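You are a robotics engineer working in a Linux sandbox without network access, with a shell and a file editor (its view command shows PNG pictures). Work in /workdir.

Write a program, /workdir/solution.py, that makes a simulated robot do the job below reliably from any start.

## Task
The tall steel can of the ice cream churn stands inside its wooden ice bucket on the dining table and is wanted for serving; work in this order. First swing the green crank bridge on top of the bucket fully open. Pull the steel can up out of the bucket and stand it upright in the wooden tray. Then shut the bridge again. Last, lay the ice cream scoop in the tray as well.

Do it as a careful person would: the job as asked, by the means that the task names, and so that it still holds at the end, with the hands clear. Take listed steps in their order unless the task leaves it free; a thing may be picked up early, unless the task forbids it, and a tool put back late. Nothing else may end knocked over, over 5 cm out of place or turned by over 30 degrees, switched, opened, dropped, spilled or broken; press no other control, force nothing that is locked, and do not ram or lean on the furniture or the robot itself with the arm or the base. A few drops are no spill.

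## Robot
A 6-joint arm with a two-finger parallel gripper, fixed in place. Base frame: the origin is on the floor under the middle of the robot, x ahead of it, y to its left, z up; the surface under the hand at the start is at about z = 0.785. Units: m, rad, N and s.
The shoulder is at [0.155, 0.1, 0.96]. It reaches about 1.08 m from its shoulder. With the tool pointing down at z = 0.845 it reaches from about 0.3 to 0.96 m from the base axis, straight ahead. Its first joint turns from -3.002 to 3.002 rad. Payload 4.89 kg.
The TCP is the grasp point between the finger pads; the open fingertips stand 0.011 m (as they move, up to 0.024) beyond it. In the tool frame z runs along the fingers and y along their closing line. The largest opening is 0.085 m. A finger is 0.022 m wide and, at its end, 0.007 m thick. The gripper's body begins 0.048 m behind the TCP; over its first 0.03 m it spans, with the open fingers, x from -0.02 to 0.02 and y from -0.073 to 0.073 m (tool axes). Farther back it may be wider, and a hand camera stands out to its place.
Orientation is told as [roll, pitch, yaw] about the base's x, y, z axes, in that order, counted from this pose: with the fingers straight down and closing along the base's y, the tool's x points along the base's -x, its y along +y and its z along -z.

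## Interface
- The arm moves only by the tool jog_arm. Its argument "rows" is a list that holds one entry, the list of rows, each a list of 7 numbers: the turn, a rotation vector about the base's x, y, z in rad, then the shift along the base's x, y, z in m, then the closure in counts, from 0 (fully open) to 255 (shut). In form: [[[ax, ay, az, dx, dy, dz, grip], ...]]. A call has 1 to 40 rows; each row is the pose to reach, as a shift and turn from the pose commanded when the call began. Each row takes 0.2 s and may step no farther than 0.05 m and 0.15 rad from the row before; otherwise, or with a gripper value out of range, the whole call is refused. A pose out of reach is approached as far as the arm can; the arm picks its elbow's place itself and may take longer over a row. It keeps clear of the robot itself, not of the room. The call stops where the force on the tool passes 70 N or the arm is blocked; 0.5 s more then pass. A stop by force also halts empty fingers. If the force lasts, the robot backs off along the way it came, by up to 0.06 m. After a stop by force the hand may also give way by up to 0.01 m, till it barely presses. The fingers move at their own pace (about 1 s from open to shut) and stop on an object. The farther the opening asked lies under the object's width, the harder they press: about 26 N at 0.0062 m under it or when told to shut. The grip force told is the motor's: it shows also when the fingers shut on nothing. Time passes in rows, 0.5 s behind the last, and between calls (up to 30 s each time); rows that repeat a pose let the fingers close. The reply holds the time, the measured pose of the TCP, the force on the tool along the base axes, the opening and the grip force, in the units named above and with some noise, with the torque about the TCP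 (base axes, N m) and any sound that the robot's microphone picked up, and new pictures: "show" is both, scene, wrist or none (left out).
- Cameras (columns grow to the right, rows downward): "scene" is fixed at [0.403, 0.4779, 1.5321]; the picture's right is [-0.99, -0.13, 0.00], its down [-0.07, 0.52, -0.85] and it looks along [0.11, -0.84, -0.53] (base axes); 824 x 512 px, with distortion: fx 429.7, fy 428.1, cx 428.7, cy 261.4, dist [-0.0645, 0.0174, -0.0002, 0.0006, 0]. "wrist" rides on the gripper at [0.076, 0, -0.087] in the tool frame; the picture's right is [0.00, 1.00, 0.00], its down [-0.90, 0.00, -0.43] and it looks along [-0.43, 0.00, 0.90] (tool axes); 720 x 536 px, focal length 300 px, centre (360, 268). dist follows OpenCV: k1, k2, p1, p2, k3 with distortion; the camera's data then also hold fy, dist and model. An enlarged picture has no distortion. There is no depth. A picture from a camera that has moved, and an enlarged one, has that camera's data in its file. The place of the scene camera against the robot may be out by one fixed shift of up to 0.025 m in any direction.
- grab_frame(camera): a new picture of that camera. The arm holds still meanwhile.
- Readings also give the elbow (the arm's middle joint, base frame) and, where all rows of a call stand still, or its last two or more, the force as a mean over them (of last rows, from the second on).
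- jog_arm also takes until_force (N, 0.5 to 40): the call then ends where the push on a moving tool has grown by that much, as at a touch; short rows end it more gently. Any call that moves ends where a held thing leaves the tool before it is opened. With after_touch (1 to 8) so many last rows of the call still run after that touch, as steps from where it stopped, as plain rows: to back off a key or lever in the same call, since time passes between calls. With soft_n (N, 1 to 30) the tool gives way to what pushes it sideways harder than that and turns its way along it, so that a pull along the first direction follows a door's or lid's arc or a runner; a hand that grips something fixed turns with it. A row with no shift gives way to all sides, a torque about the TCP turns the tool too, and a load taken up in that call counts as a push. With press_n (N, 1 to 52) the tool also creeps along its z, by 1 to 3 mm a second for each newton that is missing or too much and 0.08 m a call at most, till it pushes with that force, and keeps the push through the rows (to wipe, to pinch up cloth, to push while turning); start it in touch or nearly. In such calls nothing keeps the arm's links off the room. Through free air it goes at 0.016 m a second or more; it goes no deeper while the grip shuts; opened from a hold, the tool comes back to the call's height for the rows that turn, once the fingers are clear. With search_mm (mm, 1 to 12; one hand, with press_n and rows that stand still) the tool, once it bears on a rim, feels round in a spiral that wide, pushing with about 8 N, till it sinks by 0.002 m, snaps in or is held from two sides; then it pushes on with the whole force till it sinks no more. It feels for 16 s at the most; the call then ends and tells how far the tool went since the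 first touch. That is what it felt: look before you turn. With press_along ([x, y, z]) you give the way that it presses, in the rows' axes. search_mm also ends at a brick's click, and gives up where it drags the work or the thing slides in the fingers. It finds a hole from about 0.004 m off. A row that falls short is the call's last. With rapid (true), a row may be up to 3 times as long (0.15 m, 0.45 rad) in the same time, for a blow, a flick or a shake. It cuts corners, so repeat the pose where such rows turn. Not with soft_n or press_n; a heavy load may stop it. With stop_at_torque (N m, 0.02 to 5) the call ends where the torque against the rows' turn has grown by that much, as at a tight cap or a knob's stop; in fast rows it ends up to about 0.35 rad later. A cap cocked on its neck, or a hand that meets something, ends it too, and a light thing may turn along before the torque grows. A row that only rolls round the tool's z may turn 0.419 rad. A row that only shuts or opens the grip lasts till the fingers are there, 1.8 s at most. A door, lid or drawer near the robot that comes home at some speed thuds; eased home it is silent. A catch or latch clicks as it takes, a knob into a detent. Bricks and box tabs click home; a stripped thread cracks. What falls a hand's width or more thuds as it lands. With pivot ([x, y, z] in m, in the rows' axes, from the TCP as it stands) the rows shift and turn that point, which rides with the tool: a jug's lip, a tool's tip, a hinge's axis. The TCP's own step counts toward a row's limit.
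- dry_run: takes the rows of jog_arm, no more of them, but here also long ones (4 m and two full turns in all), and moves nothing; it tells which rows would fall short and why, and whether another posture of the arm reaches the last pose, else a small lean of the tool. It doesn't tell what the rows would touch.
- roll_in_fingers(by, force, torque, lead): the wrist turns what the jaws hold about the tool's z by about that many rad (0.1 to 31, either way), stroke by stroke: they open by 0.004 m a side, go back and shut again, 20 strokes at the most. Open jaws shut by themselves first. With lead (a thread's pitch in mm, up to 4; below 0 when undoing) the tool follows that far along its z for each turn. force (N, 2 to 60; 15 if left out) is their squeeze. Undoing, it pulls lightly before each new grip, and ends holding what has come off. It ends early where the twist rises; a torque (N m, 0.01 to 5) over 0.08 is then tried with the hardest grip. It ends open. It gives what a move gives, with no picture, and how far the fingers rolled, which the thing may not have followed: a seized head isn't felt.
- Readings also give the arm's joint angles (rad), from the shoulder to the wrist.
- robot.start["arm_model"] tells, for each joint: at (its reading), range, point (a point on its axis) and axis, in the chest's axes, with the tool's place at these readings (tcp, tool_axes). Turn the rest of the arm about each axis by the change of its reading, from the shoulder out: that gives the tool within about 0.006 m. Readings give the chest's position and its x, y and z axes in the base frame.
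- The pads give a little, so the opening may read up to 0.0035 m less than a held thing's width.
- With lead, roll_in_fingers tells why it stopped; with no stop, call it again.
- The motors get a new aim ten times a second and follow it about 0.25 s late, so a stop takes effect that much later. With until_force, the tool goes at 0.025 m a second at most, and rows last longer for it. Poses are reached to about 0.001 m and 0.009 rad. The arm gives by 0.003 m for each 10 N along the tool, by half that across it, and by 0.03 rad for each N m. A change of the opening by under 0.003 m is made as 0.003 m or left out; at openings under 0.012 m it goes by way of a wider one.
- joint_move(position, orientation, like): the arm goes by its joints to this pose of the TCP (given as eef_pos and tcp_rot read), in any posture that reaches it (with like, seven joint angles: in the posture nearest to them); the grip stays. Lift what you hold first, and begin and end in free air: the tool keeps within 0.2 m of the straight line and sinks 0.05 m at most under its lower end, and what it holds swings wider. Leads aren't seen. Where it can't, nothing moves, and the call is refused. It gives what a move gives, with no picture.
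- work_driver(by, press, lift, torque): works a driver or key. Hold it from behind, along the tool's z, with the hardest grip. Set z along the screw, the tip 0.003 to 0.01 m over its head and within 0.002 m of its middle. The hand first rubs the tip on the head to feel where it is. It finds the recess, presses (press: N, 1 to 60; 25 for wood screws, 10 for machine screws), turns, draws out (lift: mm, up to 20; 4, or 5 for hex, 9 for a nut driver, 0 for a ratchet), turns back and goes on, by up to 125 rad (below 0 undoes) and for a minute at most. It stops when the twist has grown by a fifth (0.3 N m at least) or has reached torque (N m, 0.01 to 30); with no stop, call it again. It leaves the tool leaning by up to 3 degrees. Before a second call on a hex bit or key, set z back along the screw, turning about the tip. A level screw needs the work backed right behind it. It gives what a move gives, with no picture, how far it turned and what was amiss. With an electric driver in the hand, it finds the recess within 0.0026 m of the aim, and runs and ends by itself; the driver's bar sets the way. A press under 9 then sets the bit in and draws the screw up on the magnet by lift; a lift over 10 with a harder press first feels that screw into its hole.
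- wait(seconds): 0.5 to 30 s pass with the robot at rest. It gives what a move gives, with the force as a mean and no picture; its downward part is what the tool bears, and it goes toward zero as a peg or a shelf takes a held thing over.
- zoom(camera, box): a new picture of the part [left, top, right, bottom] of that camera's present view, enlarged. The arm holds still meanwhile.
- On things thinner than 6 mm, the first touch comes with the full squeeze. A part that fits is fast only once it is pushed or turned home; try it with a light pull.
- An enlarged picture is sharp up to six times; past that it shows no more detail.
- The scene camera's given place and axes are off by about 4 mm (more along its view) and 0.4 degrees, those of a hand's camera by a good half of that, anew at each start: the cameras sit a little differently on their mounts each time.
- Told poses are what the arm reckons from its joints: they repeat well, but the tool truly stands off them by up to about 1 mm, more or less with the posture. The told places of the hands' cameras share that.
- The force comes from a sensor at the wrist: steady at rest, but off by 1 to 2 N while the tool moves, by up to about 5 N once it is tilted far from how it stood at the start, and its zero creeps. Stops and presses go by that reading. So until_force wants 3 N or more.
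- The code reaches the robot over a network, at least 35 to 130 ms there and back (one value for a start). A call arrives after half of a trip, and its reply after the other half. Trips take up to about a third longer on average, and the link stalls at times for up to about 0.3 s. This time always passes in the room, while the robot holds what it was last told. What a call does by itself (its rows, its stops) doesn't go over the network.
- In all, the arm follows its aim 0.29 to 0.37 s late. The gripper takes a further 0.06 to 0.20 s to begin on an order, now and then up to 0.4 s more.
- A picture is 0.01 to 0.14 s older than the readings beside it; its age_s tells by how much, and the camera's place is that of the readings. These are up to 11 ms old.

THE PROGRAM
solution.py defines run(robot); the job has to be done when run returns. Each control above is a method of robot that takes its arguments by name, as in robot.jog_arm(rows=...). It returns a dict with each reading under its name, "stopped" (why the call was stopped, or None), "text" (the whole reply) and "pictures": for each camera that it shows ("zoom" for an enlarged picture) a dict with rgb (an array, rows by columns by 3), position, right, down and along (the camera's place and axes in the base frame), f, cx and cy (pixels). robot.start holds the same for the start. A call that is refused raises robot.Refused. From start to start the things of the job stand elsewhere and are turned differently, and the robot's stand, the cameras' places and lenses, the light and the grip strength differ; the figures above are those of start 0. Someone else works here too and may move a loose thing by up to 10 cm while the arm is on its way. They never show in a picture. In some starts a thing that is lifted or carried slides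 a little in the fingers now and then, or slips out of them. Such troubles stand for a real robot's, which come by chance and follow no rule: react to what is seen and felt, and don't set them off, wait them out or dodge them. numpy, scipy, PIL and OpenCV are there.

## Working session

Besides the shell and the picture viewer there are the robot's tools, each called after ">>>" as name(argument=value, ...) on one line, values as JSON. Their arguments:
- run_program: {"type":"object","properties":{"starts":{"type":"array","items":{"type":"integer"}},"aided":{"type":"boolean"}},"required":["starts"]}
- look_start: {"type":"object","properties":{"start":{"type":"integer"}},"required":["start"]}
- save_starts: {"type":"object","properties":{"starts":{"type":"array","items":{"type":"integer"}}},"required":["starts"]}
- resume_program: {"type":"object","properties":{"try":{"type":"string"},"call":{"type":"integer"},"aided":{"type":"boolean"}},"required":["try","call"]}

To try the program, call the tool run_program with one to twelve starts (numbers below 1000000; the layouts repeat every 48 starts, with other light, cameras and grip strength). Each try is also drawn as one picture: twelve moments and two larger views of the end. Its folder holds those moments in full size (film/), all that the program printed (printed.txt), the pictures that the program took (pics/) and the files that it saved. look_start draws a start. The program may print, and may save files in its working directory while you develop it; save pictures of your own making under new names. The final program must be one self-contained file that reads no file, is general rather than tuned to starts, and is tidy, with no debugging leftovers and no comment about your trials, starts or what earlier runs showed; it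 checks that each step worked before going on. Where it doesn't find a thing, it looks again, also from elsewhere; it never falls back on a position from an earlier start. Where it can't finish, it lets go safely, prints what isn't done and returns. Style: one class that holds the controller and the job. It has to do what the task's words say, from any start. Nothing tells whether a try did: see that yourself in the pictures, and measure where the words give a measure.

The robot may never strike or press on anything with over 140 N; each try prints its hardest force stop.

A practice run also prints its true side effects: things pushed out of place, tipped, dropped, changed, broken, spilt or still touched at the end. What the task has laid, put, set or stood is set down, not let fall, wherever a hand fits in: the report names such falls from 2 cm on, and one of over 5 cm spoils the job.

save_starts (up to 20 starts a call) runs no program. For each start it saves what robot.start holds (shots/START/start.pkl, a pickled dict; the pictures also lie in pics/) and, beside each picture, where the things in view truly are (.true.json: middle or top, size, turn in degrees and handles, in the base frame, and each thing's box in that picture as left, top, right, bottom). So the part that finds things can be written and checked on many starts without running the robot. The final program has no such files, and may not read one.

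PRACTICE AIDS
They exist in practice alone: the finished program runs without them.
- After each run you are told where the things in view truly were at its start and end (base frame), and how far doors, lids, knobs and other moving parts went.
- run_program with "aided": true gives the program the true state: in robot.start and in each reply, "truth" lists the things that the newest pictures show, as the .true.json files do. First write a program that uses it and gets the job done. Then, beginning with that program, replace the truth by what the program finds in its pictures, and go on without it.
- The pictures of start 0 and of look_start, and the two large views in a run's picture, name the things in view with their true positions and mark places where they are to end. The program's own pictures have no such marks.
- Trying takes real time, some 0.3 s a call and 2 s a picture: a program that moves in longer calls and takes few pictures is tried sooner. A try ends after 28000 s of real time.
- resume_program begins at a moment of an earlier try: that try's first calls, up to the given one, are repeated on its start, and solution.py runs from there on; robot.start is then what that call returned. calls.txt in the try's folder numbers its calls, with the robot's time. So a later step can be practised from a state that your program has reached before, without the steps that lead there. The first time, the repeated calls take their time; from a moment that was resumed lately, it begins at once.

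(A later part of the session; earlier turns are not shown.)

```bash
cd /workdir && sed -n 330,640p final_v1.py
```

```text
        return pictures

    # ------------------------------------------------------------------ seeing

    @staticmethod
    def known_shapes():
        """For each thing: its outline as rows of [point, outward normal], its thickness, and how to search for it."""
        def sides(alongs, halves, height=0.0):
            return [[along, side * half, height, 0, side, 0]
                    for side in (1, -1) for along, half in np.broadcast(alongs, halves)]

        def ends(alongs, acrosses, height=0.0):
            return [[along, across, height, side, 0, 0] for side, along in zip((1, -1), alongs) for across in acrosses]

        def arc(middle, radius, height, turns):
            normals = np.c_[np.cos(turns), np.sin(turns), 0 * turns]
            return np.c_[radius * normals + [middle, 0, height], normals]

        bar = np.r_[sides(np.r_[0.01:0.1:7j, 0.18:0.275:7j], BAR_WIDTH / 2),
                    ends((0.286, -0.004), np.r_[-0.015:0.015:6j])]
        length, width = TRAY_HALF + 0.015
        tray = np.r_[sides(np.r_[-0.95:0.95:14j] * length, width), ends((length, -length), np.r_[-0.9:0.9:10j] * width)]
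        along = np.r_[-0.08:0.04:13j]
        scoop = np.r_[sides(along, np.interp(along, [-0.08, -0.04, 0.02], [0.011, 0.013, 0.0075]), HANDLE_RADIUS),
                      arc(0.011 - SCOOP_HALF, 0.01, HANDLE_RADIUS, np.r_[2.2:4.1:5j]),
                      arc(SCOOP_HALF - BOWL_RADIUS, BOWL_RADIUS, 2 * HANDLE_RADIUS, np.r_[-2.4:2.4:15j])]
        rim = arc(0, CAN_RADIUS - 0.0012, CAN_HEIGHT, np.r_[0:6.2:60j]) * [1, 1, 1, -1, -1, 1]
        pads = np.r_[np.array(sides(np.r_[-0.008:0.008:6j], FULL_OPENING / 2, 0.011)) * [1, 1, 1, 1, -1, 1],
                     ends([0.011], np.r_[0.044:0.048:4j, -0.044:-0.048:4j], 0.011)]
        return {"bar": dict(edges=bar, depth=0.012, steps=(0.015, 0.08, 0.08), least=0.27),
                "tray": dict(edges=tray + [0, 0, 0.02, 0, 0, 0], depth=0.04, steps=(0.012, 0.09, 0), least=0.6),
                "scoop": dict(edges=scoop, depth=0, steps=(0.006, 0.1, 0), least=0.5),
                "can": dict(edges=rim, depth=0, steps=(0.0025, 0, 0.005), least=0.6),
                "fingertips": dict(edges=pads, depth=0, steps=(0.0015, 0, 0.002), least=0.4)}

    def develop(self, picture):
        """Add the camera's matrix and, for each thing, a colour layer that is blank behind the robot."""
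        pose = self.measured_pose()
        position = picture["position"] + self.axes(pose) @ self.mount_error
        lens = np.array([[picture["f"], 0, picture["cx"] - 0.5], [0, picture["f"], picture["cy"] - 0.5], [0, 0, 1]])
        matrix = lens @ np.array([picture["right"], picture["down"], picture["along"]])
        rows, columns = picture["rgb"].shape[:2]
        rays = self.grid(np.r_[1.5:columns:4], np.r_[1.5:rows:4], 1) @ np.linalg.inv(matrix).T
        centres, radii = self.body(pose[None], self.hand(self.reading["gripper_width"])[:-2])[:2]
        centres = centres[0] - position
        grazing = (centres ** 2).sum(1) - (1.15 * radii) ** 2
        hidden = rays @ centres[grazing > 0].T > np.outer(np.linalg.norm(rays, axis=1), np.sqrt(grazing[grazing > 0]))
        blank = np.where(hidden.any(1), np.nan, 0).reshape(len(np.r_[1.5:columns:4]), -1).T
        blank = cv2.resize(blank.astype(np.float32), (columns, rows), interpolation=cv2.INTER_NEAREST)
        red, green, blue = np.moveaxis(cv2.GaussianBlur(picture["rgb"].astype(np.float32), (0, 0), 0.7), -1, 0) + 8
        steel = np.log((blue - 2) / (red + 32)) / 0.5  # The offsets keep shadows from looking grey.
        return dict(picture, position=position, pose=pose, lens=lens, matrix=matrix, blank=blank,
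                    fingertips=np.log(blue / red).clip(max=0) / 0.5,
                    scoop=steel.clip(min=np.percentile(steel, 25)) + blank,
                    can=np.log(green + blue) / 0.9 + blank,
                    bar=np.clip(np.log(green / np.maximum(red, blue)) / 0.2, 0, 1) + blank,
                    tray=np.log(np.maximum(green - blue, 0) + 10) / 0.6 + blank)

    @staticmethod
    def sample(picture, layer, points):
        """A layer's values where the points appear; not a number where they are out of sight."""
        seen = (points - picture["position"]) @ picture["matrix"].T
        pixels = seen[..., 1::-1] / np.maximum(seen[..., 2:], 1e-6)
        return map_coordinates(picture[layer], np.moveaxis(pixels, -1, 0), order=1, cval=np.nan)

    def placed(self, thing, places, points):
        """A thing's points for each of its places. These end with the bar's angle, or with a rise off the ground."""
        if thing == "bar":
            return self.to_base(places[:, None], self.swung(points, places[:, 3:]))
        ground = {"fingertips": 0.0, "tray": TABLE}[thing] if thing in ("fingertips", "tray") else self.ground(places)
        return self.to_base(places[:, None], points) + (ground + places[:, 3])[:, None, None] * UP[:3]

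    def match(self, pictures, thing, places, reach):
        """How clearly, from -1 to 1, each point of the thing's outline shows as an edge, for each place."""
        edges, depth = self.shapes[thing]["edges"], self.shapes[thing]["depth"]
        points = self.placed(thing, places, edges[:, :3])
        ups, tangents = (self.placed(thing, places, edges[:, :3] + offset) - points
                         for offset in (UP[:3], np.cross(UP[:3], edges[:, 3:])))
        drops = []
        for picture in pictures:
            view = picture["position"] - points
            outward = np.cross(tangents, view) * np.sign((view * ups).sum(-1, keepdims=True))
            outward /= np.linalg.norm(outward, axis=-1, keepdims=True).clip(1e-9)
            outward *= np.maximum(reach, 2.2 * np.linalg.norm(view, axis=-1, keepdims=True) / picture["f"])
            rim = points + depth / 2 * ups * np.sign((outward * ups).sum(-1, keepdims=True))
            drops.append(self.sample(picture, thing, rim - outward) - self.sample(picture, thing, rim + outward))
        return np.tanh(1.5 * np.concatenate(drops, axis=1))

    def likely(self, pictures, thing, spots, count):
        """The spots, so many at most, where the thing's layer stands out most from its surroundings."""
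        edges = self.shapes[thing]["edges"]
        around = 1.6 * edges[:, 1].max() * np.array([[0, 0, 0], [1, 0, 0], [0, 1, 0], [-1, 0, 0], [0, -1, 0]])
        points = self.placed(thing, spots, around + [HINGE_OFFSET * (thing == "bar"), 0, edges[0, 2]])
        values = np.array([self.sample(picture, thing, points) for picture in pictures])
        return spots[np.argsort(-np.nansum(values[..., :1] - values[..., 1:], axis=(0, 2)))[:count]]

    def find(self, pictures, thing, near, span, turn=0.0, extras=(0.0,), proof=0.0):
        """Search round a place for a thing, coarsely and then finely; give its place, or None if it is not seen.

        The proof is how many whole, clear outlines the pictures have to show between them.
        """
        if not pictures:
            return None
        shape, near = self.shapes[thing], np.r_[near[:3], extras[0]]
        steps = np.array(shape["steps"])[[0, 0, 1, 2]] * [1, 1, turn > 0, len(extras) > 1]
        shifts, turns = (step * np.r_[-(extent // step):extent // step + 1] if step else 0
                         for extent, step in ((span, steps[0]), (turn, steps[2])))
        spots, attitudes = self.grid(near[0] + shifts, near[1] + shifts, 0, 0), self.grid(0, 0, near[2] + turns, extras)
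        if turn > 1:
            spots = self.likely(pictures, thing, spots, 24000 // len(attitudes))
        places = (spots[:, None] + attitudes).reshape(-1, 4)
        trust = [0.5, 0.5, 2 * (turn < 1), 2 * (thing == "bar")]
        for shrink in 0.75 ** np.arange(12):
            scores = np.concatenate([np.nansum(self.match(pictures, thing, part, steps[0] * shrink) - 0.25, axis=1)
                                     for part in np.array_split(places, len(places) // 2000 + 1)])
            scores -= np.tanh(np.abs(places - near) / steps.clip(1e-9)) @ trust
            if thing == "scoop":
                scores[self.along_tray_wall(places)] = -np.inf
            best = places[np.argsort(-scores)[:24]]
            jitter = self.random.normal(size=(12 * len(best), 4)) * steps * shrink / 2
            places = np.r_[[near], best, np.repeat(best, 12, axis=0) + jitter]
        drops = self.match(pictures, thing, best[:1], steps[0] / 3)
        seen = drops[np.isfinite(drops)]
        enough = len(seen) > 0.25 * len(shape["edges"]) and seen.sum() > proof * len(shape["edges"])
        return best[0] if enough and seen.mean() > shape["least"] else None

    def calibrate(self, pictures):
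        """Learn how the camera sits on its mount from where the open fingertips show."""
        in_hand = [dict(picture, position=(picture["position"] - picture["pose"][:3]) @ self.axes(picture["pose"]),
                        matrix=picture["matrix"] @ self.axes(picture["pose"])) for picture in pictures]
        found = self.find(in_hand, "fingertips", np.zeros(3), 0.011, extras=np.r_[0, -0.012:0.012:13j])
        if found is not None:
            self.mount_error = -found[[0, 1, 3]]

    def measure_depth(self, pictures):
        """Note the obstacles in two pictures taken side by side, and blank all but the table in the scoop's layer."""
        if len(pictures) < 2:
            return
        left, right = pictures
        base = right["position"] - left["position"]
        across = base / np.linalg.norm(base)
        down = np.cross(left["along"], across)
        matrix = left["lens"] @ np.array([across, down, np.cross(across, down)])

        def level(picture, layer):
            warp = matrix @ np.linalg.inv(picture["matrix"])
            return cv2.warpPerspective(picture[layer], warp, picture[layer].shape[1::-1])

        matcher = cv2.StereoSGBM_create(0, MAX_SHIFT, 5, P1=300, P2=2400, uniquenessRatio=10, disp12MaxDiff=1,
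                                        speckleWindowSize=150, speckleRange=2)
        padded = [np.pad(level(picture, "rgb"), ((0, 0), (MAX_SHIFT, 0), (0, 0))) for picture in pictures]
        shifts = matcher.compute(*padded)[:, MAX_SHIFT:] / 16
        rows, columns = np.indices(shifts.shape)
        partners = np.round(columns - shifts.clip(0)).astype(int).clip(0)
        sound = np.isfinite(level(left, "blank") + level(right, "blank")[rows, partners])
        sound &= (shifts > 5) & (partners > 8)
        depths = left["f"] * np.linalg.norm(base) / shifts.clip(1)
        rays = np.dstack([columns, rows, np.ones_like(rows)]) @ np.linalg.inv(matrix).T
        points = left["position"] + rays * depths[..., None]

        on_table = sound & (np.abs(points[..., 2] - TABLE - 0.01) < 0.035)
        for picture, where in ((left, columns), (right, partners)):
            table = np.zeros(shifts.shape, np.float32)
            table[rows[on_table], where[on_table]] = 1
            picture["scoop"][cv2.GaussianBlur(table, (0, 0), 8) < 0.45] = np.nan

        sound &= points[..., 2] > TRAY_TOP + 0.02
        cells = np.unique(np.floor(points[sound] / CELL) @ [1e6, 1e3, 1], return_inverse=True)[1]
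        means = np.stack([np.bincount(cells, column) for column in points[sound].T], -1) / np.bincount(cells)[:, None]
        means = means[np.bincount(cells, (depths[sound] / left["f"]) ** 2) > 0.3 * CELL ** 2]
        arm = self.body(left["pose"][None], self.hand(FULL_OPENING))[0][0]
        self.cloud = np.r_[self.cloud, means[cKDTree(arm).query(means)[0] > 0.12]]
        self.sift_obstacles()

    def sift_obstacles(self):
        """Keep the points that are neither specks nor parts of the churn or the tray, whose shapes are known."""
        if self.churn is not None:
            self.cloud = self.cloud[np.linalg.norm(self.to_place(self.churn, self.cloud), axis=1) > 0.18]
        if self.tray is not None:
            self.cloud = self.cloud[self.inside_tray(self.cloud) < -0.03]
        self.obstacles = cKDTree(self.cloud[cKDTree(self.cloud).query(self.cloud, [5])[0][:, 0] < 2 * CELL])

    # ------------------------------------------------------------------ finding the things

    def find_anywhere(self, pictures, thing):
        return self.find(pictures, thing, np.r_[self.shoulder[:2], 0], 1.1, np.pi if thing == "scoop" else np.pi / 2)

    def survey(self):
        """Find the churn, the tray and the scoop, looking round as far as it takes."""
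        first = self.develop(self.robot.start["pictures"]["wrist"])
        bar = self.find_anywhere([first], "bar")
        ahead = self.bearing(self.pose if bar is None else bar)
        self.calibrate([first] + self.look_over(ahead, pitch=0.5))
        views = self.look_over(ahead - 0.4)[:1] + self.look_over(ahead)[:1]
        for turn in (0.5, 0.25, 0.9, -0.8):
            views += self.look_over(ahead + turn)[:1]
            if self.churn is None:
                views += self.locate_churn(self.find_anywhere(views, "bar"))[:1]
            if self.churn is not None and self.tray is None:
                self.tray = self.find_anywhere(views, "tray")
                self.sift_obstacles()
            if self.tray is not None and self.sight_scoop(self.find_anywhere(views, "scoop")):
                return
        if self.tray is None:
            raise RuntimeError(f"the {'churn' if self.churn is None else 'tray'} was not found")

    def locate_churn(self, near):
        """Look down on the shut bridge, whose free end is where the crank hides the green; give the pictures."""
        if near is None:
            return []
        for distance, pitch in ((0.36, 0.1), (0.42, 0.0), (0.32, 0.2)):
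            pictures = self.look_at(np.r_[near[:2], HINGE_Z], distance, pitch)
            bar = self.find(pictures, "bar", near, 0.15, np.pi / 2)
            if bar is None:
                continue
            places = bar[:3] + [[0, 0, 0], [0, 0, np.pi]]
            crank = self.to_base(places[:, None], self.grid(np.r_[0.035:0.085:8j], 0, HINGE_Z + 0.052))
            green = np.mean([self.sample(picture, "bar", crank) for picture in pictures], axis=(0, 2))
            if np.ptp(green) > 0.3:
                self.churn = places[green.argmin()]
                self.measure_depth(pictures)
                return pictures
        return []

    def locate_bridge(self):
        """Look at the bridge aslant for the churn's place and the bridge's angle."""
        for turns, distance in (((0.6, 0.9), 0.4), ((0.45, 1.2), 0.45), ((0.75, 1.5), 0.35)):
            middle = self.to_base(self.churn, self.swung(np.array([HINGE_OFFSET, 0, 0]), self.angle))
            pictures = self.look_at(middle, distance, 0.5 + 0.3 * np.sin(self.angle),
                                    self.churn[2] + np.outer(turns, (1, -1)).ravel())
            bar = self.find(pictures, "bar", self.churn, 0.1, 0.3, np.r_[self.angle, 0:OPEN:20j])
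            if bar is not None:
                self.angle = 0.0 if bar[3] < 0.07 else OPEN if bar[3] > OPEN - 0.07 else bar[3]
                turn = 0.3 if self.angle < np.pi / 4 else 0.0
                settled = self.find(pictures, "bar", np.r_[bar[:2], self.churn[2]], 0.03, turn, [self.angle])
                self.churn = (bar if settled is None else settled)[:3]
                return
        raise RuntimeError("the bridge was not found")

    def locate_can(self, near):
        for distance, pitch in ((0.28, 0.1), (0.36, 0.4), (0.46, 0.1)):
            pictures = self.look_at(np.r_[near[:2], TABLE + FLOOR + CAN_HEIGHT], distance, pitch)
            self.can = self.find(pictures, "can", near, 0.4 * distance, extras=CAN_RISES)
            if self.can is not None:
                return
        raise RuntimeError("the can was not found standing upright")

    def sight_scoop(self, near, pitch=0.1):
        """Look closely at a place; tell whether the scoop lies about there."""
        if near is None:
            return False
        pictures = self.look_at(np.r_[near[:2], TABLE], 0.42, pitch)
        self.measure_depth(pictures)
        self.scoop = self.find(pictures, "scoop", near, 0.16, np.pi, proof=1.3)
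        return self.scoop is not None

    def locate_scoop(self, near):
        """Look for the scoop where it should be, and then all over the table."""
        if self.sight_scoop(near) or self.sight_scoop(near, pitch=0.45):
            return
        views = []
        for bearing, pitch in ((self.bearing(self.tray), 0.1), (self.bearing(self.churn) + 0.5, 0.1),
                               (self.bearing(self.churn), 0.45), (self.bearing(self.churn) + 0.9, -0.2)):
            views += self.look_over(bearing)[:1] + self.look_over(bearing + 0.25, pitch=0.2)[:1]
            if self.sight_scoop(self.find_anywhere(views, "scoop"), pitch):
                return
        raise RuntimeError("the scoop was not found")

    def locate_tray(self):
        for distance, pitch in ((0.45, 0.1), (0.55, -0.2), (0.55, 0.4)):
            pictures = self.look_at(np.r_[self.tray[:2], TABLE], distance, pitch)
            found = self.find(pictures, "tray", self.tray, 0.2, np.pi / 2)
            if found is not None:
                self.tray = found
                return
        raise RuntimeError("the tray was not found")

    # ------------------------------------------------------------------ the bridge

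    def bar_pose(self, angle, upper):
        """The grip on the bar's free end, for the lower or the upper part of its swing."""
        slant, over = (np.radians(115), 0.0) if upper else (np.radians(50), 0.003)
        point = self.to_base(self.churn, self.swung(np.array([BAR_LENGTH, 0, over]), angle))
        return np.r_[point, self.churn[2], 0, slant - angle]

    def clear_of_bar(self, pose):
        """The pose from which the fingers slide onto the bar."""
        back = np.array([0.105, 0, 0.04]) if self.angle > np.pi / 4 else np.array([0.065, 0, 0.045])
        return pose + np.r_[self.to_base(np.array([0, 0, self.churn[2]]), back), 0, 0, 0]

    def swing_bridge(self, opening):
        """Take the bar's end and lead it round the hinge to its stop; tell whether it stayed in the fingers."""
        upper = self.angle > REGRIP - 0.05 if opening else self.angle > REGRIP + 0.05
        if not self.travel(self.clear_of_bar(self.bar_pose(self.angle, upper)), BAR_OPENING):
            return False
        seen = self.find([self.picture()], "bar", self.churn, 0.03, extras=[self.angle])
        if not self.agrees(seen, self.churn, 0.015):
            return False
        self.churn = seen[:3]
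        self.move(self.clear_of_bar(self.bar_pose(self.angle, upper)))
        led = self.feel(self.bar_pose(self.angle, upper))
        strokes = [(False, REGRIP), (True, OPEN + 0.015)] if opening else [(True, REGRIP), (False, 0.04)]
        for part, goal in strokes[int(upper == opening):]:
            if led and part != upper:
                self.set_fingers(BAR_OPENING)
                led = self.move(self.bar_pose(self.angle, part))
            led = led and self.lead_bar(goal, part)
        if led and not opening:
            led = not self.feel(self.bar_pose(-0.05, False), force=9)
            self.angle = 0.0
        self.angle = min(self.angle, OPEN)
```

```bash
cd /workdir && sed -n 640,924p final_v1.py
```

```text
        self.angle = min(self.angle, OPEN)
        self.set_fingers(BAR_OPENING)
        self.move(self.clear_of_bar(self.pose), step=0.015)
        return led

    def lead_bar(self, goal, upper):
        self.set_fingers(0.0)
        if not self.holds(BAR_HELD):
            return False
        angles = np.linspace(self.angle, goal, int(abs(goal - self.angle) / 0.05) + 2)[1:]
        arrived = self.move([self.bar_pose(angle, upper) for angle in angles])
        along = self.to_place(self.churn, self.pose)[0] + HINGE_OFFSET
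        self.angle = goal if arrived else np.arctan2(self.pose[2] - HINGE_Z, along)
        return arrived and self.holds(BAR_HELD)

    def open_bridge(self):
        for _ in range(TRIES):
            led = self.swing_bridge(opening=True)
            self.locate_bridge()
            if led and self.angle == OPEN:
                return
        raise RuntimeError("the bridge did not open fully")

    def shut_bridge(self):
        led = False
        for _ in range(TRIES):
            self.locate_bridge()
            if led and self.angle == 0:
                return
            led = self.swing_bridge(opening=False)
        raise RuntimeError("the bridge did not shut")

    # ------------------------------------------------------------------ the can

    def can_poses(self, places, ground, side, pitch):
        """Pinches of the can's wall, on the left or right of each place's heading."""
        offset = [0.008 * np.sin(pitch), side * CAN_RADIUS, ground + CAN_HEIGHT - 0.005 * np.sin(pitch)]
        return np.c_[self.to_base(places, np.array(offset)), places[:, 2], np.tile([0, pitch], (len(places), 1))]

    def can_spots(self):
        """Spots for the can in the tray, each with a cost for standing near a wall, on the scoop or in its way."""
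        room = TRAY_HALF - CAN_RADIUS - 0.016
        spots = self.to_base(self.tray, self.grid(np.linspace(-1, 1, 7) * room[0], np.linspace(-1, 1, 4) * room[1], 0))
        costs = 0.05 * np.exp(-(self.inside_tray(spots) - CAN_RADIUS - 0.016) / 0.01)
        if self.scoop is not None:
            costs += self.dread(self.from_can(self.scoop_spine(self.scoop), spots[:, None]) - BOWL_RADIUS)
            costs += self.plan_scoop(spots)[0]
        return spots, costs

    def plan_can_place(self, spots, costs, side, start):
        """The cost and the pose of the best way to stand the can in the tray, held as in the start pose."""
        places = np.c_[np.repeat(spots[:, :2], len(YAWS), axis=0), np.tile(YAWS, len(spots))]
        poses = self.can_poses(places, TABLE + FLOOR, side, start[5])
        total = np.repeat(costs, len(YAWS)) + 0.01 * self.twist(poses, start)
        total += sum(self.risk(poses + rise * UP, self.hand(CAN_OPENING), self.angle, None) for rise in (0, 0.08))
        return total.min(), poses[total.argmin()]

    def plan_can(self):
        """The side, pitch and yaw of the pinch that serves best both for taking the can and for setting it down."""
        spots, costs = self.can_spots()
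        plans = []
        for side, pitch in itertools.product((1, -1), np.radians([0, 15, 30, 40])):
            poses = self.can_poses(self.grid(*self.can[:2], YAWS), self.ground(self.can), side, pitch)
            taking = sum(self.risk(poses + rise * UP, self.hand(CAN_OPENING), self.angle, None) for rise in (0, 0.23))
            for index in np.argsort(taking)[:3]:
                cost = taking[index] + self.plan_can_place(spots, costs, side, poses[index])[0] + 0.2 * pitch ** 2
                plans.append((cost, side, pitch, YAWS[index]))
        return min(plans)[1:]

    def take_can(self, side, pitch, yaw):
        """Pinch the can's wall and draw it up clear of the bucket; tell whether it is in the fingers."""
        def pinch():
            return self.can_poses(np.array([[*self.can[:2], yaw]]), self.ground(self.can), side, pitch)[0]

        def look():
            return self.find([self.picture()], "can", self.can, 0.03, extras=CAN_RISES)

        seen = look() if self.travel(pinch() + 0.08 * UP, CAN_OPENING) else None
        if not self.agrees(seen, self.can, 0.012):
            return False
        self.can = seen
        self.move(pinch() + 0.06 * UP)
        if self.feel(pinch()) and self.agrees(look(), self.can, 0.008):
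            self.set_fingers(0.0, self.sideways(-0.002 * side))
        if not self.holds(CAN_HELD):
            self.shunned.append(pinch())
            self.set_fingers(CAN_OPENING)
            self.move(self.pose + 0.08 * UP, step=0.015)
            return False
        self.take_up(self.grid(*self.can[:2], self.ground(self.can) + np.r_[0.02:0.146:4j]), CAN_RADIUS + 0.005)
        centring = np.r_[self.churn[:2] - self.can[:2], 0, 0, 0, 0]
        centring *= np.linalg.norm(centring) < BUCKET_RADIUS
        self.can = None
        self.move(self.pose + [0.015 * UP, 0.06 * UP + centring, 0.23 * UP + centring], step=0.015)
        return True

    def serve_can(self):
        near = self.churn if self.can is None else self.can
        for _ in range(TRIES):
            self.locate_tray()
            self.locate_can(near)
            if "can" in self.set_down and self.inside_tray(self.can) > CAN_RADIUS - 0.008:
                return
            side, pitch, yaw = self.plan_can()
            near = self.can
            if self.take_can(side, pitch, yaw):
                self.carry("can", lambda: self.plan_can_place(*self.can_spots(), side, self.taken_at)[1], CAN_HELD)
                near = self.can = self.release(CAN_OPENING, self.sideways(0.002 * side))
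        raise RuntimeError("the can could not be stood in the tray")

    # ------------------------------------------------------------------ the scoop

    def scoop_poses(self, places, ground, grips):
        """Grips [turn, roll, pitch, along] across the scoop's handle, with the fingers just over the ground."""
        turn, roll, pitch, along = grips.T
        points = self.to_base(places, np.c_[along, 0 * along, 0 * along + ground + HANDLE_RADIUS])
        poses = np.c_[points, places[..., 2] + turn, roll, pitch]
        dip = 0.011 * np.abs(np.sin(pitch)) + (SCOOP_OPENING / 2 + 0.005) * np.abs(np.sin(roll))
        room = HANDLE_RADIUS - 0.0015 - dip
        poses[:, :3] -= (0.023 - room / np.cos(pitch))[:, None] * self.axes(poses)[..., 2]
        return poses

    def scoop_spine(self, places):
        """Points along a scoop that lies at each of these places."""
        return self.to_base(places[..., None, :], self.grid(np.r_[-0.075:0.07:5j], 0, TABLE + HANDLE_RADIUS))

    def scoop_in_tray(self, places):
        """How far a scoop at each of these places lies inside the tray's walls."""
        ends = self.to_base(places[..., None, :], self.grid([SCOOP_HALF - BOWL_RADIUS, 0.008 - SCOOP_HALF], 0, 0))
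        return (self.inside_tray(ends) - [BOWL_RADIUS, 0.01]).min(-1)

    def along_tray_wall(self, places):
        """Whether a scoop at each place would lie just where a wall of the tray is, which can look like one."""
        return (np.abs(self.inside_tray(self.scoop_spine(places)) + 0.01) < 0.016).sum(-1) > 2

    def plan_scoop_place(self, cans, grip):
        """For each spot of the can, the cost and the pose of the best way to lay the scoop beside it."""
        spots = self.grid(np.linspace(-0.12, 0.12, 11), np.linspace(-0.08, 0.08, 9), YAWS)
        places = np.c_[self.to_base(self.tray, spots)[:, :2], spots[:, 2] + self.tray[2]]
        places = places[self.scoop_in_tray(places) > 0.012]
        grips = grip + self.grid(0, [0, -0.2, 0.2], 0, 0)
        grips = grips[np.abs(grips[:, 1]) < 0.25]
        places, grips = np.repeat(places, len(grips), axis=0), np.tile(grips, (len(places), 1))
        poses = self.scoop_poses(places, TABLE + FLOOR, grips)
        balls = self.hand(SCOOP_OPENING)
        costs = self.risk(poses, balls, 0.0, None) + self.risk(poses + 0.08 * UP, balls, 0.0, None)
        costs += poses[:, 4] ** 2 + 0.2 * np.exp(-self.scoop_in_tray(places) / 0.01)
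        costs += 0.005 * self.twist(poses, self.scoop_poses(self.scoop, TABLE, grip[None])[0])
        fit = np.argsort(costs)[:400]
        poses, costs = poses[fit], costs[fit]
        points, radii = self.body(poses, balls)[:2]
        points = np.concatenate([points, self.scoop_spine(places[fit])], axis=1)
        gaps = self.from_can(points, cans[:, None, None]) - np.r_[radii, np.full(5, BOWL_RADIUS)]
        total = costs + self.dread(gaps)
        return total.min(1), poses[total.argmin(1)]

    def plan_scoop(self, cans):
        """For each spot of the can, the cost of moving the scoop and the grip that does it best."""
        chosen, costs = [], []
        for turn, pitch in itertools.product((0, np.pi), np.radians([0, -15, 15, -30, 30, 40])):
            grips = self.grid(turn, np.radians([0, -7, 7, -14, 14]), pitch, SCOOP_GRIP + np.r_[-0.024:0.012:4j])
            grips[:, 3] -= 0.05 * np.abs(grips[:, 1])
            poses = self.scoop_poses(self.scoop, self.ground(self.scoop), grips)
            taking = self.risk(poses, self.hand(SCOOP_OPENING), 0.0, self.can)
            taking += (grips - [turn, 0, 0, SCOOP_GRIP]) ** 2 @ [0, 3, 0.2, 200]
            if not costs or taking.min() < np.min(costs, axis=0).max():
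                chosen.append(grips[taking.argmin()])
                costs.append(taking.min() + self.plan_scoop_place(cans, chosen[-1])[0])
        return np.min(costs, axis=0), np.array(chosen)[np.argmin(costs, axis=0)]

    def hover(self, pose, rise):
        """A pose over this one, drawn toward the robot as far as the arm's reach asks."""
        toward = np.r_[self.shoulder[:2] - pose[:2], 0, 0, 0, 0]
        poses = pose + rise * UP + np.outer(np.linspace(0, 0.05, 11), toward)
        return poses[np.argmax(self.posture(poses)[1] > 0.006)]

    def take_scoop(self, grip):
        """Grip the scoop by its handle and lift it; tell whether it is in the fingers."""
        def pose():
            return self.scoop_poses(self.scoop, self.ground(self.scoop), grip[None])[0]

        def look():
            return self.find([self.picture()], "scoop", self.scoop, 0.03, 0.3)

        seen = look() if self.travel(self.hover(pose(), 0.12), SCOOP_OPENING) else None
        if not self.agrees(seen, self.scoop, 0.015):
            return False
        self.scoop = seen
        self.move(pose() + 0.05 * UP)
        self.feel(pose())
        if self.pose[2] < pose()[2] + 0.004 and self.agrees(look(), self.scoop, 0.01):
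            self.set_fingers(0.0)
        if not self.holds(SCOOP_HELD):
            self.shunned.append(pose())
            self.set_fingers(SCOOP_OPENING)
            self.move(self.hover(self.pose, 0.1), step=0.015)
            return False
        self.take_up(self.scoop_spine(self.scoop), BOWL_RADIUS)
        self.move(self.hover(self.pose, 0.1), step=0.015)
        return True

    def serve_scoop(self):
        near = self.scoop
        for _ in range(TRIES):
            self.serve_can()
            self.locate_scoop(near)
            if "scoop" in self.set_down and self.scoop_in_tray(self.scoop) > -0.008:
                return
            grip, near = self.plan_scoop(self.can[None])[1][0], self.scoop
            if self.take_scoop(grip):
                self.carry("scoop", lambda: self.plan_scoop_place(self.can[None], grip)[1][0], SCOOP_HELD)
                near = self.release(SCOOP_OPENING)
        raise RuntimeError("the scoop could not be laid in the tray")

    # ------------------------------------------------------------------ carrying

    def take_up(self, centres, radius):
        """Count balls round these points of the base frame as the hand's load from now on."""
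        self.load = np.c_[(centres - self.pose[:3]) @ self.axes(self.pose), np.full(len(centres), radius)]
        self.taken_at = self.pose

    def carry(self, thing, plan, widths):
        """Bring the load to the pose that the plan gives and lower it until the tray bears it; else put it back."""
        self.set_down.discard(thing)
        for _ in range(3):
            if not self.holds(widths):
                break
            pose = plan()
            if self.travel(self.hover(pose, 0.08), 0.0, step=0.02):
                if self.lower(pose) and self.holds(widths):
                    self.set_down.add(thing)
                    return
                self.shunned.append(pose)
                self.move(self.hover(pose, 0.08), step=0.015)
                break
        if self.holds(widths):
            print(f"The {thing} could not be set down in the tray; putting it back.")
            self.put_back()
        else:
            print(f"The {thing} slipped out of the fingers.")
            self.shunned.append(self.taken_at)

    def lower(self, pose):
        """Bring the load down to a touch; tell whether that came at about the height of the pose."""
        self.move(pose + 0.05 * UP, step=0.015)
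        self.feel(pose - 0.014 * UP, force=6)
        return self.pose[2] < pose[2] + 0.022

    def put_back(self):
        """Lower the load where it was taken, or else where it is."""
        if self.travel(self.hover(self.taken_at, 0.08), 0.0, step=0.02):
            self.lower(self.taken_at)
        else:
            self.feel(np.r_[self.pose[:2], TABLE, self.pose[3:]], force=6)

    def release(self, opening, shift=0):
        """Open the fingers and rise from the load; tell where it was left."""
        left = self.pose[:3] + self.axes(self.pose) @ self.load[:, :3].mean(0)
        self.load = self.load[:0]
        self.set_fingers(opening, shift)
        self.move([self.pose + 0.04 * UP, self.hover(self.pose, 0.09)], step=0.012)
        return left

    def let_go(self):
        if len(self.load):
            self.put_back()
            self.release(self.reading["gripper_width"] + 0.016)

    def run(self):
        steps = [("open the bridge", self.open_bridge), ("stand the can in the tray", self.serve_can),
                 ("shut the bridge", self.shut_bridge), ("lay the scoop in the tray", self.serve_scoop)]
        try:
            self.survey()
            while steps:
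                steps[0][1]()
                steps.pop(0)
                self.shunned = []
            print("The job is done.")
        except (RuntimeError, self.robot.Refused) as trouble:
            print(f"Stopped because {trouble}. Not done: {', '.join(name for name, _ in steps)}.")
            self.let_go()


def run(robot):
    ChurnJob(robot).run()
```

```bash
cd /workdir && cp core.py core_wip_fallen.py && cp core_v6.py core.py && cp final_v1.py solution.py && md5sum solution.py && python3 -c "import ast;ast.parse(open('solution.py').read())"
```

```text
99abd996de0471777fe7f601441a74ee  solution.py
```

>>> run_program(starts=[192,193,194,195,196,197,198,199,200,201,202,203])

```text
start 192: the program ran to its end; ended at 339 s after 160 calls; force stops 0; side effects: none; picture: runs/033_start192/film.png
truly, at the start (base frame, m): churn bridge middle [0.43, -0.299, 0.998], turned to -0.0 degrees (shut 0.0, open 105.0); churn can middle [0.43, -0.3, 0.876], turned 180.0 degrees; wooden tray top [0.79, -0.5, 0.794], turned 180.0 degrees; ice cream scoop middle [0.654, -0.017, 0.798], turned 136.0 degrees; churn crank middle [0.43, -0.244, 1.076], turned to 0.0 degrees (shut 0.0, open 360.0)
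truly, at the end (base frame, m): churn bridge middle [0.43, -0.299, 0.998], turned to -0.0 degrees (shut 0.0, open 105.0); churn can middle [0.853, -0.482, 0.876], turned -4.0 degrees; wooden tray top [0.79, -0.5, 0.794], turned 180.0 degrees; ice cream scoop middle [0.717, -0.503, 0.807], turned -59.0 degrees; churn dasher middle [0.853, -0.482, 0.867], turned to -1.8 degrees (shut 0.0, open 360.0); wooden tray middle [0.79, -0.5, 0.805], turned 180.0 degrees; churn crank middle [0.43, -0.244, 1.076], turned to -0.0 degrees (shut 0.0, open 360.0); ice cream churn middle [0.43, -0.306, 0.885], turned -180.0 degrees; orange middle [0.77, -0.877, 0.93], turned 180.0 degrees
truly, parts that move: churn bridge turns from 0 (shut) to 105 (open) degrees: -0 at the start, -0 to 105 on the way, -0 at the end; churn crank turns from 0 (shut) to 360 (open) degrees: 0 at the start, 0 to 0 on the way, -0 at the end; churn dasher turns from 0 (shut) to 360 (open) degrees: -0 at the start, -1.8 to -0 on the way, -1.8 at the end
The job is done.

start 193: the program ran to its end; ended at 422 s after 199 calls; force stops 0; side effects: none; picture: runs/033_start193/film.png
truly, at the start (base frame, m): churn bridge middle [0.43, -0.249, 0.998], turned to -0.0 degrees (shut 0.0, open 105.0); churn can middle [0.43, -0.25, 0.876], turned 180.0 degrees; wooden tray top [0.79, -0.45, 0.794], turned 180.0 degrees; ice cream scoop middle [0.757, 0.038, 0.798], turned -116.0 degrees; churn crank middle [0.43, -0.194, 1.076], turned to 0.0 degrees (shut 0.0, open 360.0)
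truly, at the end (base frame, m): churn bridge middle [0.43, -0.25, 0.998], turned to -0.0 degrees (shut 0.0, open 105.0); churn can middle [0.846, -0.488, 0.876], turned -138.0 degrees; wooden tray top [0.79, -0.45, 0.794], turned 180.0 degrees; ice cream scoop middle [0.694, -0.45, 0.807], turned -105.0 degrees; churn dasher middle [0.846, -0.488, 0.867], turned to 1.9 degrees (shut 0.0, open 360.0); churn crank middle [0.43, -0.195, 1.076], turned to 0.0 degrees (shut 0.0, open 360.0); wooden tray middle [0.79, -0.45, 0.805], turned 180.0 degrees; ice cream churn middle [0.429, -0.257, 0.885], turned 180.0 degrees; orange middle [0.77, -0.827, 0.93], turned 180.0 degrees
truly, parts that move: churn bridge turns from 0 (shut) to 105 (open) degrees: -0 at the start, -0 to 105 on the way, -0 at the end; churn crank turns from 0 (shut) to 360 (open) degrees: 0 at the start, 0 to 0 on the way, 0 at the end; churn dasher turns from 0 (shut) to 360 (open) degrees: 0 at the start, 0 to 1.9 on the way, 1.9 at the end
The can slipped out of the fingers.
The job is done.

start 194: the program ran to its end; ended at 397 s after 182 calls; force stops 0; side effects: none; picture: runs/033_start194/film.png
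truly, at the start (base frame, m): churn bridge middle [0.48, -0.299, 0.998], turned to -0.0 degrees (shut 0.0, open 105.0); churn can middle [0.48, -0.3, 0.876], turned 180.0 degrees; wooden tray top [0.84, -0.5, 0.794], turned 180.0 degrees; ice cream scoop middle [0.719, 0.019, 0.798], turned -155.0 degrees; churn crank middle [0.48, -0.244, 1.076], turned to 0.0 degrees (shut 0.0, open 360.0)
truly, at the end (base frame, m): churn bridge middle [0.482, -0.299, 0.998], turned to -0.0 degrees (shut 0.0, open 105.0); churn can middle [0.91, -0.482, 0.876], turned 18.0 degrees; wooden tray top [0.84, -0.5, 0.794], turned 180.0 degrees; ice cream scoop middle [0.776, -0.512, 0.807], turned -60.0 degrees; churn dasher middle [0.91, -0.482, 0.867], turned to -0.2 degrees (shut 0.0, open 360.0); wooden tray middle [0.84, -0.5, 0.805], turned 180.0 degrees; churn crank middle [0.482, -0.245, 1.076], turned to -0.0 degrees (shut 0.0, open 360.0); ice cream churn middle [0.482, -0.306, 0.885], turned 180.0 degrees; orange middle [0.82, -0.877, 0.93], turned 180.0 degrees; orange middle [0.764, -0.913, 0.911], turned 39.0 degrees
truly, parts that move: churn bridge turns from 0 (shut) to 105 (open) degrees: -0 at the start, -0 to 105 on the way, -0 at the end; churn crank turns from 0 (shut) to 360 (open) degrees: 0 at the start, 0 to 0 on the way, -0 at the end; churn dasher turns from 0 (shut) to 360 (open) degrees: -0 at the start, -0.3 to -0 on the way, -0.2 at the end
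The job is done.

start 195: the program ran to its end; ended at 388 s after 191 calls; force stops 0; side effects: none; picture: runs/033_start195/film.png
truly, at the start (base frame, m): churn bridge middle [0.43, -0.349, 0.998], turned to -0.0 degrees (shut 0.0, open 105.0); churn can middle [0.43, -0.35, 0.876], turned 180.0 degrees; wooden tray top [0.79, -0.55, 0.794], turned 180.0 degrees; ice cream scoop middle [0.923, -0.252, 0.798], turned 53.0 degrees; churn crank middle [0.43, -0.294, 1.076], turned to 0.0 degrees (shut 0.0, open 360.0)
truly, at the end (base frame, m): churn bridge middle [0.432, -0.349, 0.998], turned to -0.0 degrees (shut 0.0, open 105.0); churn can middle [0.863, -0.496, 0.876], turned -172.0 degrees; wooden tray top [0.79, -0.55, 0.794], turned 180.0 degrees; ice cream scoop middle [0.718, -0.535, 0.807], turned -120.0 degrees; churn dasher middle [0.863, -0.496, 0.867], turned to -0.7 degrees (shut 0.0, open 360.0); churn crank middle [0.432, -0.294, 1.076], turned to -0.0 degrees (shut 0.0, open 360.0); wooden tray middle [0.79, -0.55, 0.805], turned 180.0 degrees; ice cream churn middle [0.432, -0.356, 0.885], turned 180.0 degrees; orange middle [0.77, -0.927, 0.93], turned 180.0 degrees
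truly, parts that move: churn bridge turns from 0 (shut) to 105 (open) degrees: -0 at the start, -0 to 105 on the way, -0 at the end; churn crank turns from 0 (shut) to 360 (open) degrees: 0 at the start, 0 to 0 on the way, -0 at the end; churn dasher turns from 0 (shut) to 360 (open) degrees: 0 at the start, -0.7 to 0 on the way, -0.7 at the end
The scoop slipped out of the fingers.
The job is done.

start 196: the program ran to its end; ended at 341 s after 160 calls; force stops 0; side effects: none; picture: runs/033_start196/film.png
truly, at the start (base frame, m): churn bridge middle [0.43, -0.349, 0.998], turned to -0.0 degrees (shut 0.0, open 105.0); churn can middle [0.43, -0.35, 0.876], turned -180.0 degrees; wooden tray top [0.79, -0.55, 0.794], turned 180.0 degrees; ice cream scoop middle [0.868, -0.208, 0.798], turned -148.0 degrees; churn crank middle [0.43, -0.294, 1.076], turned to 0.0 degrees (shut 0.0, open 360.0)
truly, at the end (base frame, m): churn bridge middle [0.427, -0.351, 0.998], turned to -0.0 degrees (shut 0.0, open 105.0); churn can middle [0.855, -0.498, 0.876], turned -169.0 degrees; wooden tray top [0.79, -0.55, 0.794], turned -180.0 degrees; ice cream scoop middle [0.715, -0.554, 0.807], turned -46.0 degrees; churn dasher middle [0.855, -0.498, 0.867], turned to 0.1 degrees (shut 0.0, open 360.0); wooden tray middle [0.79, -0.55, 0.805], turned -180.0 degrees; churn crank middle [0.427, -0.297, 1.076], turned to 0.0 degrees (shut 0.0, open 360.0); ice cream churn middle [0.427, -0.358, 0.885], turned -180.0 degrees; orange middle [0.771, -0.927, 0.93], turned 180.0 degrees
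truly, parts that move: churn bridge turns from 0 (shut) to 105 (open) degrees: -0 at the start, -0 to 105 on the way, -0 at the end; churn crank turns from 0 (shut) to 360 (open) degrees: 0 at the start, 0 to 0 on the way, 0 at the end; churn dasher turns from 0 (shut) to 360 (open) degrees: 0 at the start, 0 to 0.1 on the way, 0.1 at the end
The job is done.

start 197: the program ran to its end; ended at 478 s after 225 calls; force stops 0; side effects: none; picture: runs/033_start197/film.png
truly, at the start (base frame, m): churn bridge middle [0.48, -0.299, 0.998], turned to -0.0 degrees (shut 0.0, open 105.0); churn can middle [0.48, -0.3, 0.876], turned -180.0 degrees; wooden tray top [0.84, -0.5, 0.794], turned 180.0 degrees; ice cream scoop middle [0.889, -0.181, 0.798], turned 40.0 degrees; churn crank middle [0.48, -0.244, 1.076], turned to 0.0 degrees (shut 0.0, open 360.0)
truly, at the end (base frame, m): churn bridge middle [0.482, -0.299, 0.998], turned to -0.0 degrees (shut 0.0, open 105.0); churn can middle [0.921, -0.512, 0.876], turned 6.0 degrees; wooden tray top [0.84, -0.5, 0.794], turned -180.0 degrees; ice cream scoop middle [0.769, -0.48, 0.807], turned -135.0 degrees; churn dasher middle [0.921, -0.512, 0.867], turned to -0.6 degrees (shut 0.0, open 360.0); churn crank middle [0.482, -0.244, 1.076], turned to -0.0 degrees (shut 0.0, open 360.0); wooden tray middle [0.84, -0.5, 0.805], turned -180.0 degrees; ice cream churn middle [0.482, -0.306, 0.885], turned 180.0 degrees
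truly, parts that move: churn bridge turns from 0 (shut) to 105 (open) degrees: -0 at the start, -0 to 105 on the way, -0 at the end; churn crank turns from 0 (shut) to 360 (open) degrees: 0 at the start, 0 to 0 on the way, -0 at the end; churn dasher turns from 0 (shut) to 360 (open) degrees: 0 at the start, -0.6 to 0.4 on the way, -0.6 at the end
The can slipped out of the fingers.
The scoop slipped out of the fingers.
The job is done.

start 198: the program ran to its end; ended at 377 s after 187 calls; force stops 0; side effects: none; picture: runs/033_start198/film.png
truly, at the start (base frame, m): churn bridge middle [0.48, -0.299, 0.998], turned to -0.0 degrees (shut 0.0, open 105.0); churn can middle [0.48, -0.3, 0.876], turned 180.0 degrees; wooden tray top [0.84, -0.5, 0.794], turned 180.0 degrees; ice cream scoop middle [0.692, -0.052, 0.798], turned -123.0 degrees; churn crank middle [0.48, -0.244, 1.076], turned to 0.0 degrees (shut 0.0, open 360.0)
truly, at the end (base frame, m): churn bridge middle [0.48, -0.298, 0.998], turned to -0.0 degrees (shut 0.0, open 105.0); churn can middle [0.874, -0.448, 0.876], turned -169.0 degrees; wooden tray top [0.84, -0.5, 0.794], turned 180.0 degrees; ice cream scoop middle [0.793, -0.56, 0.807], turned -14.0 degrees; churn dasher middle [0.874, -0.448, 0.867], turned to -0.2 degrees (shut 0.0, open 360.0); wooden tray middle [0.84, -0.5, 0.805], turned 180.0 degrees; churn crank middle [0.48, -0.244, 1.076], turned to 0.0 degrees (shut 0.0, open 360.0); orange middle [0.82, -0.877, 0.93], turned 180.0 degrees; ice cream churn middle [0.48, -0.305, 0.885], turned -180.0 degrees; orange middle [0.764, -0.913, 0.911], turned 39.0 degrees; orange middle [0.728, -0.969, 0.928], turned -178.0 degrees; orange middle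 [0.82, -0.916, 0.868], turned -125.0 degrees; orange middle [0.875, -0.914, 0.911], turned -60.0 degrees
truly, parts that move: churn bridge turns from 0 (shut) to 105 (open) degrees: -0 at the start, -0 to 105 on the way, -0 at the end; churn crank turns from 0 (shut) to 360 (open) degrees: 0 at the start, 0 to 0 on the way, 0 at the end; churn dasher turns from 0 (shut) to 360 (open) degrees: 0 at the start, -0.2 to 0 on the way, -0.2 at the end
The job is done.

start 199: the program ran to its end; ended at 399 s after 188 calls; force stops 0; side effects: none; picture: runs/033_start199/film.png
truly, at the start (base frame, m): churn bridge middle [0.48, -0.249, 0.998], turned to -0.0 degrees (shut 0.0, open 105.0); churn can middle [0.48, -0.25, 0.876], turned -180.0 degrees; wooden tray top [0.84, -0.45, 0.794], turned 180.0 degrees; ice cream scoop middle [0.738, 0.007, 0.798], turned -41.0 degrees
truly, at the end (base frame, m): churn bridge middle [0.48, -0.249, 0.998], turned to -0.0 degrees (shut 0.0, open 105.0); churn can middle [0.906, -0.397, 0.876], turned -154.0 degrees; wooden tray top [0.84, -0.45, 0.794], turned -180.0 degrees; ice cream scoop middle [0.768, -0.437, 0.807], turned -119.0 degrees; churn dasher middle [0.906, -0.397, 0.867], turned to -0.1 degrees (shut 0.0, open 360.0); churn crank middle [0.479, -0.194, 1.076], turned to 0.0 degrees (shut 0.0, open 360.0); wooden tray middle [0.84, -0.45, 0.805], turned -180.0 degrees; ice cream churn middle [0.48, -0.256, 0.885], turned -180.0 degrees; orange middle [0.821, -0.827, 0.93], turned 180.0 degrees
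truly, parts that move: churn bridge turns from 0 (shut) to 105 (open) degrees: -0 at the start, -0 to 105 on the way, -0 at the end; churn crank turns from 0 (shut) to 360 (open) degrees: 0 at the start, 0 to 0 on the way, 0 at the end; churn dasher turns from 0 (shut) to 360 (open) degrees: 0 at the start, -0.1 to 0 on the way, -0.1 at the end
The job is done.

start 200: the program ran to its end; ended at 332 s after 156 calls; force stops 0; side effects: none; picture: runs/033_start200/film.png
truly, at the start (base frame, m): churn bridge middle [0.43, -0.249, 0.998], turned to -0.0 degrees (shut 0.0, open 105.0); churn can middle [0.43, -0.25, 0.876], turned -180.0 degrees; wooden tray top [0.79, -0.45, 0.794], turned 180.0 degrees; ice cream scoop middle [0.821, 0.01, 0.798], turned 179.0 degrees
truly, at the end (base frame, m): churn bridge middle [0.427, -0.251, 0.998], turned to -0.0 degrees (shut 0.0, open 105.0); churn can middle [0.855, -0.438, 0.876], turned 173.0 degrees; wooden tray top [0.79, -0.45, 0.794], turned -180.0 degrees; ice cream scoop middle [0.714, -0.454, 0.807], turned -60.0 degrees; churn dasher middle [0.855, -0.438, 0.867], turned to -0.1 degrees (shut 0.0, open 360.0); churn crank middle [0.427, -0.196, 1.076], turned to -0.0 degrees (shut 0.0, open 360.0); wooden tray middle [0.79, -0.45, 0.805], turned -180.0 degrees; ice cream churn middle [0.427, -0.258, 0.885], turned -180.0 degrees
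truly, parts that move: churn bridge turns from 0 (shut) to 105 (open) degrees: -0 at the start, -0 to 105 on the way, -0 at the end; churn crank turns from 0 (shut) to 360 (open) degrees: 0 at the start, 0 to 0 on the way, -0 at the end; churn dasher turns from 0 (shut) to 360 (open) degrees: -0 at the start, -0.3 to -0 on the way, -0.1 at the end
The job is done.

start 201: the program ran to its end; ended at 352 s after 164 calls; force stops 0; side effects: none; picture: runs/033_start201/film.png
truly, at the start (base frame, m): churn bridge middle [0.43, -0.299, 0.998], turned to -0.0 degrees (shut 0.0, open 105.0); churn can middle [0.43, -0.3, 0.876], turned 180.0 degrees; wooden tray top [0.79, -0.5, 0.794], turned 180.0 degrees; ice cream scoop middle [0.659, 0.043, 0.798], turned -137.0 degrees; churn crank middle [0.43, -0.244, 1.076], turned to 0.0 degrees (shut 0.0, open 360.0)
truly, at the end (base frame, m): churn bridge middle [0.429, -0.299, 0.998], turned to -0.0 degrees (shut 0.0, open 105.0); churn can middle [0.868, -0.479, 0.876], turned -176.0 degrees; wooden tray top [0.79, -0.5, 0.794], turned 180.0 degrees; ice cream scoop middle [0.713, -0.503, 0.807], turned -61.0 degrees; churn dasher middle [0.868, -0.479, 0.867], turned to 0.3 degrees (shut 0.0, open 360.0); churn crank middle [0.429, -0.245, 1.076], turned to 0.0 degrees (shut 0.0, open 360.0); wooden tray middle [0.79, -0.5, 0.805], turned 180.0 degrees; ice cream churn middle [0.429, -0.306, 0.885], turned -180.0 degrees; orange middle [0.77, -0.877, 0.93], turned 180.0 degrees
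truly, parts that move: churn bridge turns from 0 (shut) to 105 (open) degrees: -0 at the start, -0 to 105 on the way, -0 at the end; churn crank turns from 0 (shut) to 360 (open) degrees: 0 at the start, 0 to 0 on the way, 0 at the end; churn dasher turns from 0 (shut) to 360 (open) degrees: 0 at the start, 0 to 0.4 on the way, 0.3 at the end
The job is done.

start 202: the program ran to its end; ended at 389 s after 182 calls; force stops 0; side effects: none; picture: runs/033_start202/film.png
truly, at the start (base frame, m): churn bridge middle [0.43, -0.349, 0.998], turned to -0.0 degrees (shut 0.0, open 105.0); churn can middle [0.43, -0.35, 0.876], turned -180.0 degrees; wooden tray top [0.79, -0.55, 0.794], turned 180.0 degrees; ice cream scoop middle [0.847, -0.15, 0.798], turned -115.0 degrees; churn crank middle [0.43, -0.294, 1.076], turned to 0.0 degrees (shut 0.0, open 360.0)
truly, at the end (base frame, m): churn bridge middle [0.432, -0.349, 0.998], turned to -0.0 degrees (shut 0.0, open 105.0); churn can middle [0.871, -0.526, 0.876], turned 175.0 degrees; wooden tray top [0.79, -0.55, 0.794], turned -180.0 degrees; ice cream scoop middle [0.722, -0.555, 0.807], turned -59.0 degrees; churn dasher middle [0.871, -0.526, 0.867], turned to 0.1 degrees (shut 0.0, open 360.0); wooden tray middle [0.79, -0.55, 0.805], turned -180.0 degrees; churn crank middle [0.433, -0.295, 1.076], turned to 0.0 degrees (shut 0.0, open 360.0); ice cream churn middle [0.432, -0.356, 0.885], turned 179.0 degrees; orange middle [0.771, -0.927, 0.93], turned 180.0 degrees
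truly, parts that move: churn bridge turns from 0 (shut) to 105 (open) degrees: -0 at the start, -0 to 105 on the way, -0 at the end; churn crank turns from 0 (shut) to 360 (open) degrees: 0 at the start, 0 to 0 on the way, 0 at the end; churn dasher turns from 0 (shut) to 360 (open) degrees: 0 at the start, -0.9 to 0.1 on the way, 0.1 at the end
The job is done.

start 203: the program ran to its end; ended at 359 s after 160 calls; force stops 0; side effects: none; picture: runs/033_start203/film.png
truly, at the start (base frame, m): churn bridge middle [0.482, -0.409, 0.998], turned to -0.0 degrees (shut 0.0, open 105.0); churn can middle [0.481, -0.41, 0.876], turned 135.0 degrees; ice cream scoop middle [0.752, -0.465, 0.798], turned -92.0 degrees; churn crank middle [0.52, -0.371, 1.076], turned to 0.0 degrees (shut 0.0, open 360.0)
truly, at the end (base frame, m): churn bridge middle [0.481, -0.413, 0.998], turned to -0.0 degrees (shut 0.0, open 105.0); churn can middle [0.566, -0.7, 0.876], turned -160.0 degrees; wooden tray top [0.594, -0.806, 0.794], turned 135.0 degrees; ice cream scoop middle [0.585, -0.848, 0.807], turned 165.0 degrees; churn dasher middle [0.566, -0.7, 0.867], turned to -0.7 degrees (shut 0.0, open 360.0); wooden tray middle [0.594, -0.806, 0.805], turned 135.0 degrees; churn crank middle [0.519, -0.374, 1.076], turned to -0.0 degrees (shut 0.0, open 360.0); ice cream churn middle [0.476, -0.418, 0.885], turned 135.0 degrees
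truly, parts that move: churn bridge turns from 0 (shut) to 105 (open) degrees: -0 at the start, -0 to 105 on the way, -0 at the end; churn crank turns from 0 (shut) to 360 (open) degrees: 0 at the start, 0 to 0 on the way, -0 at the end; churn dasher turns from 0 (shut) to 360 (open) degrees: 0 at the start, -0.7 to 0 on the way, -0.7 at the end
The job is done.
```

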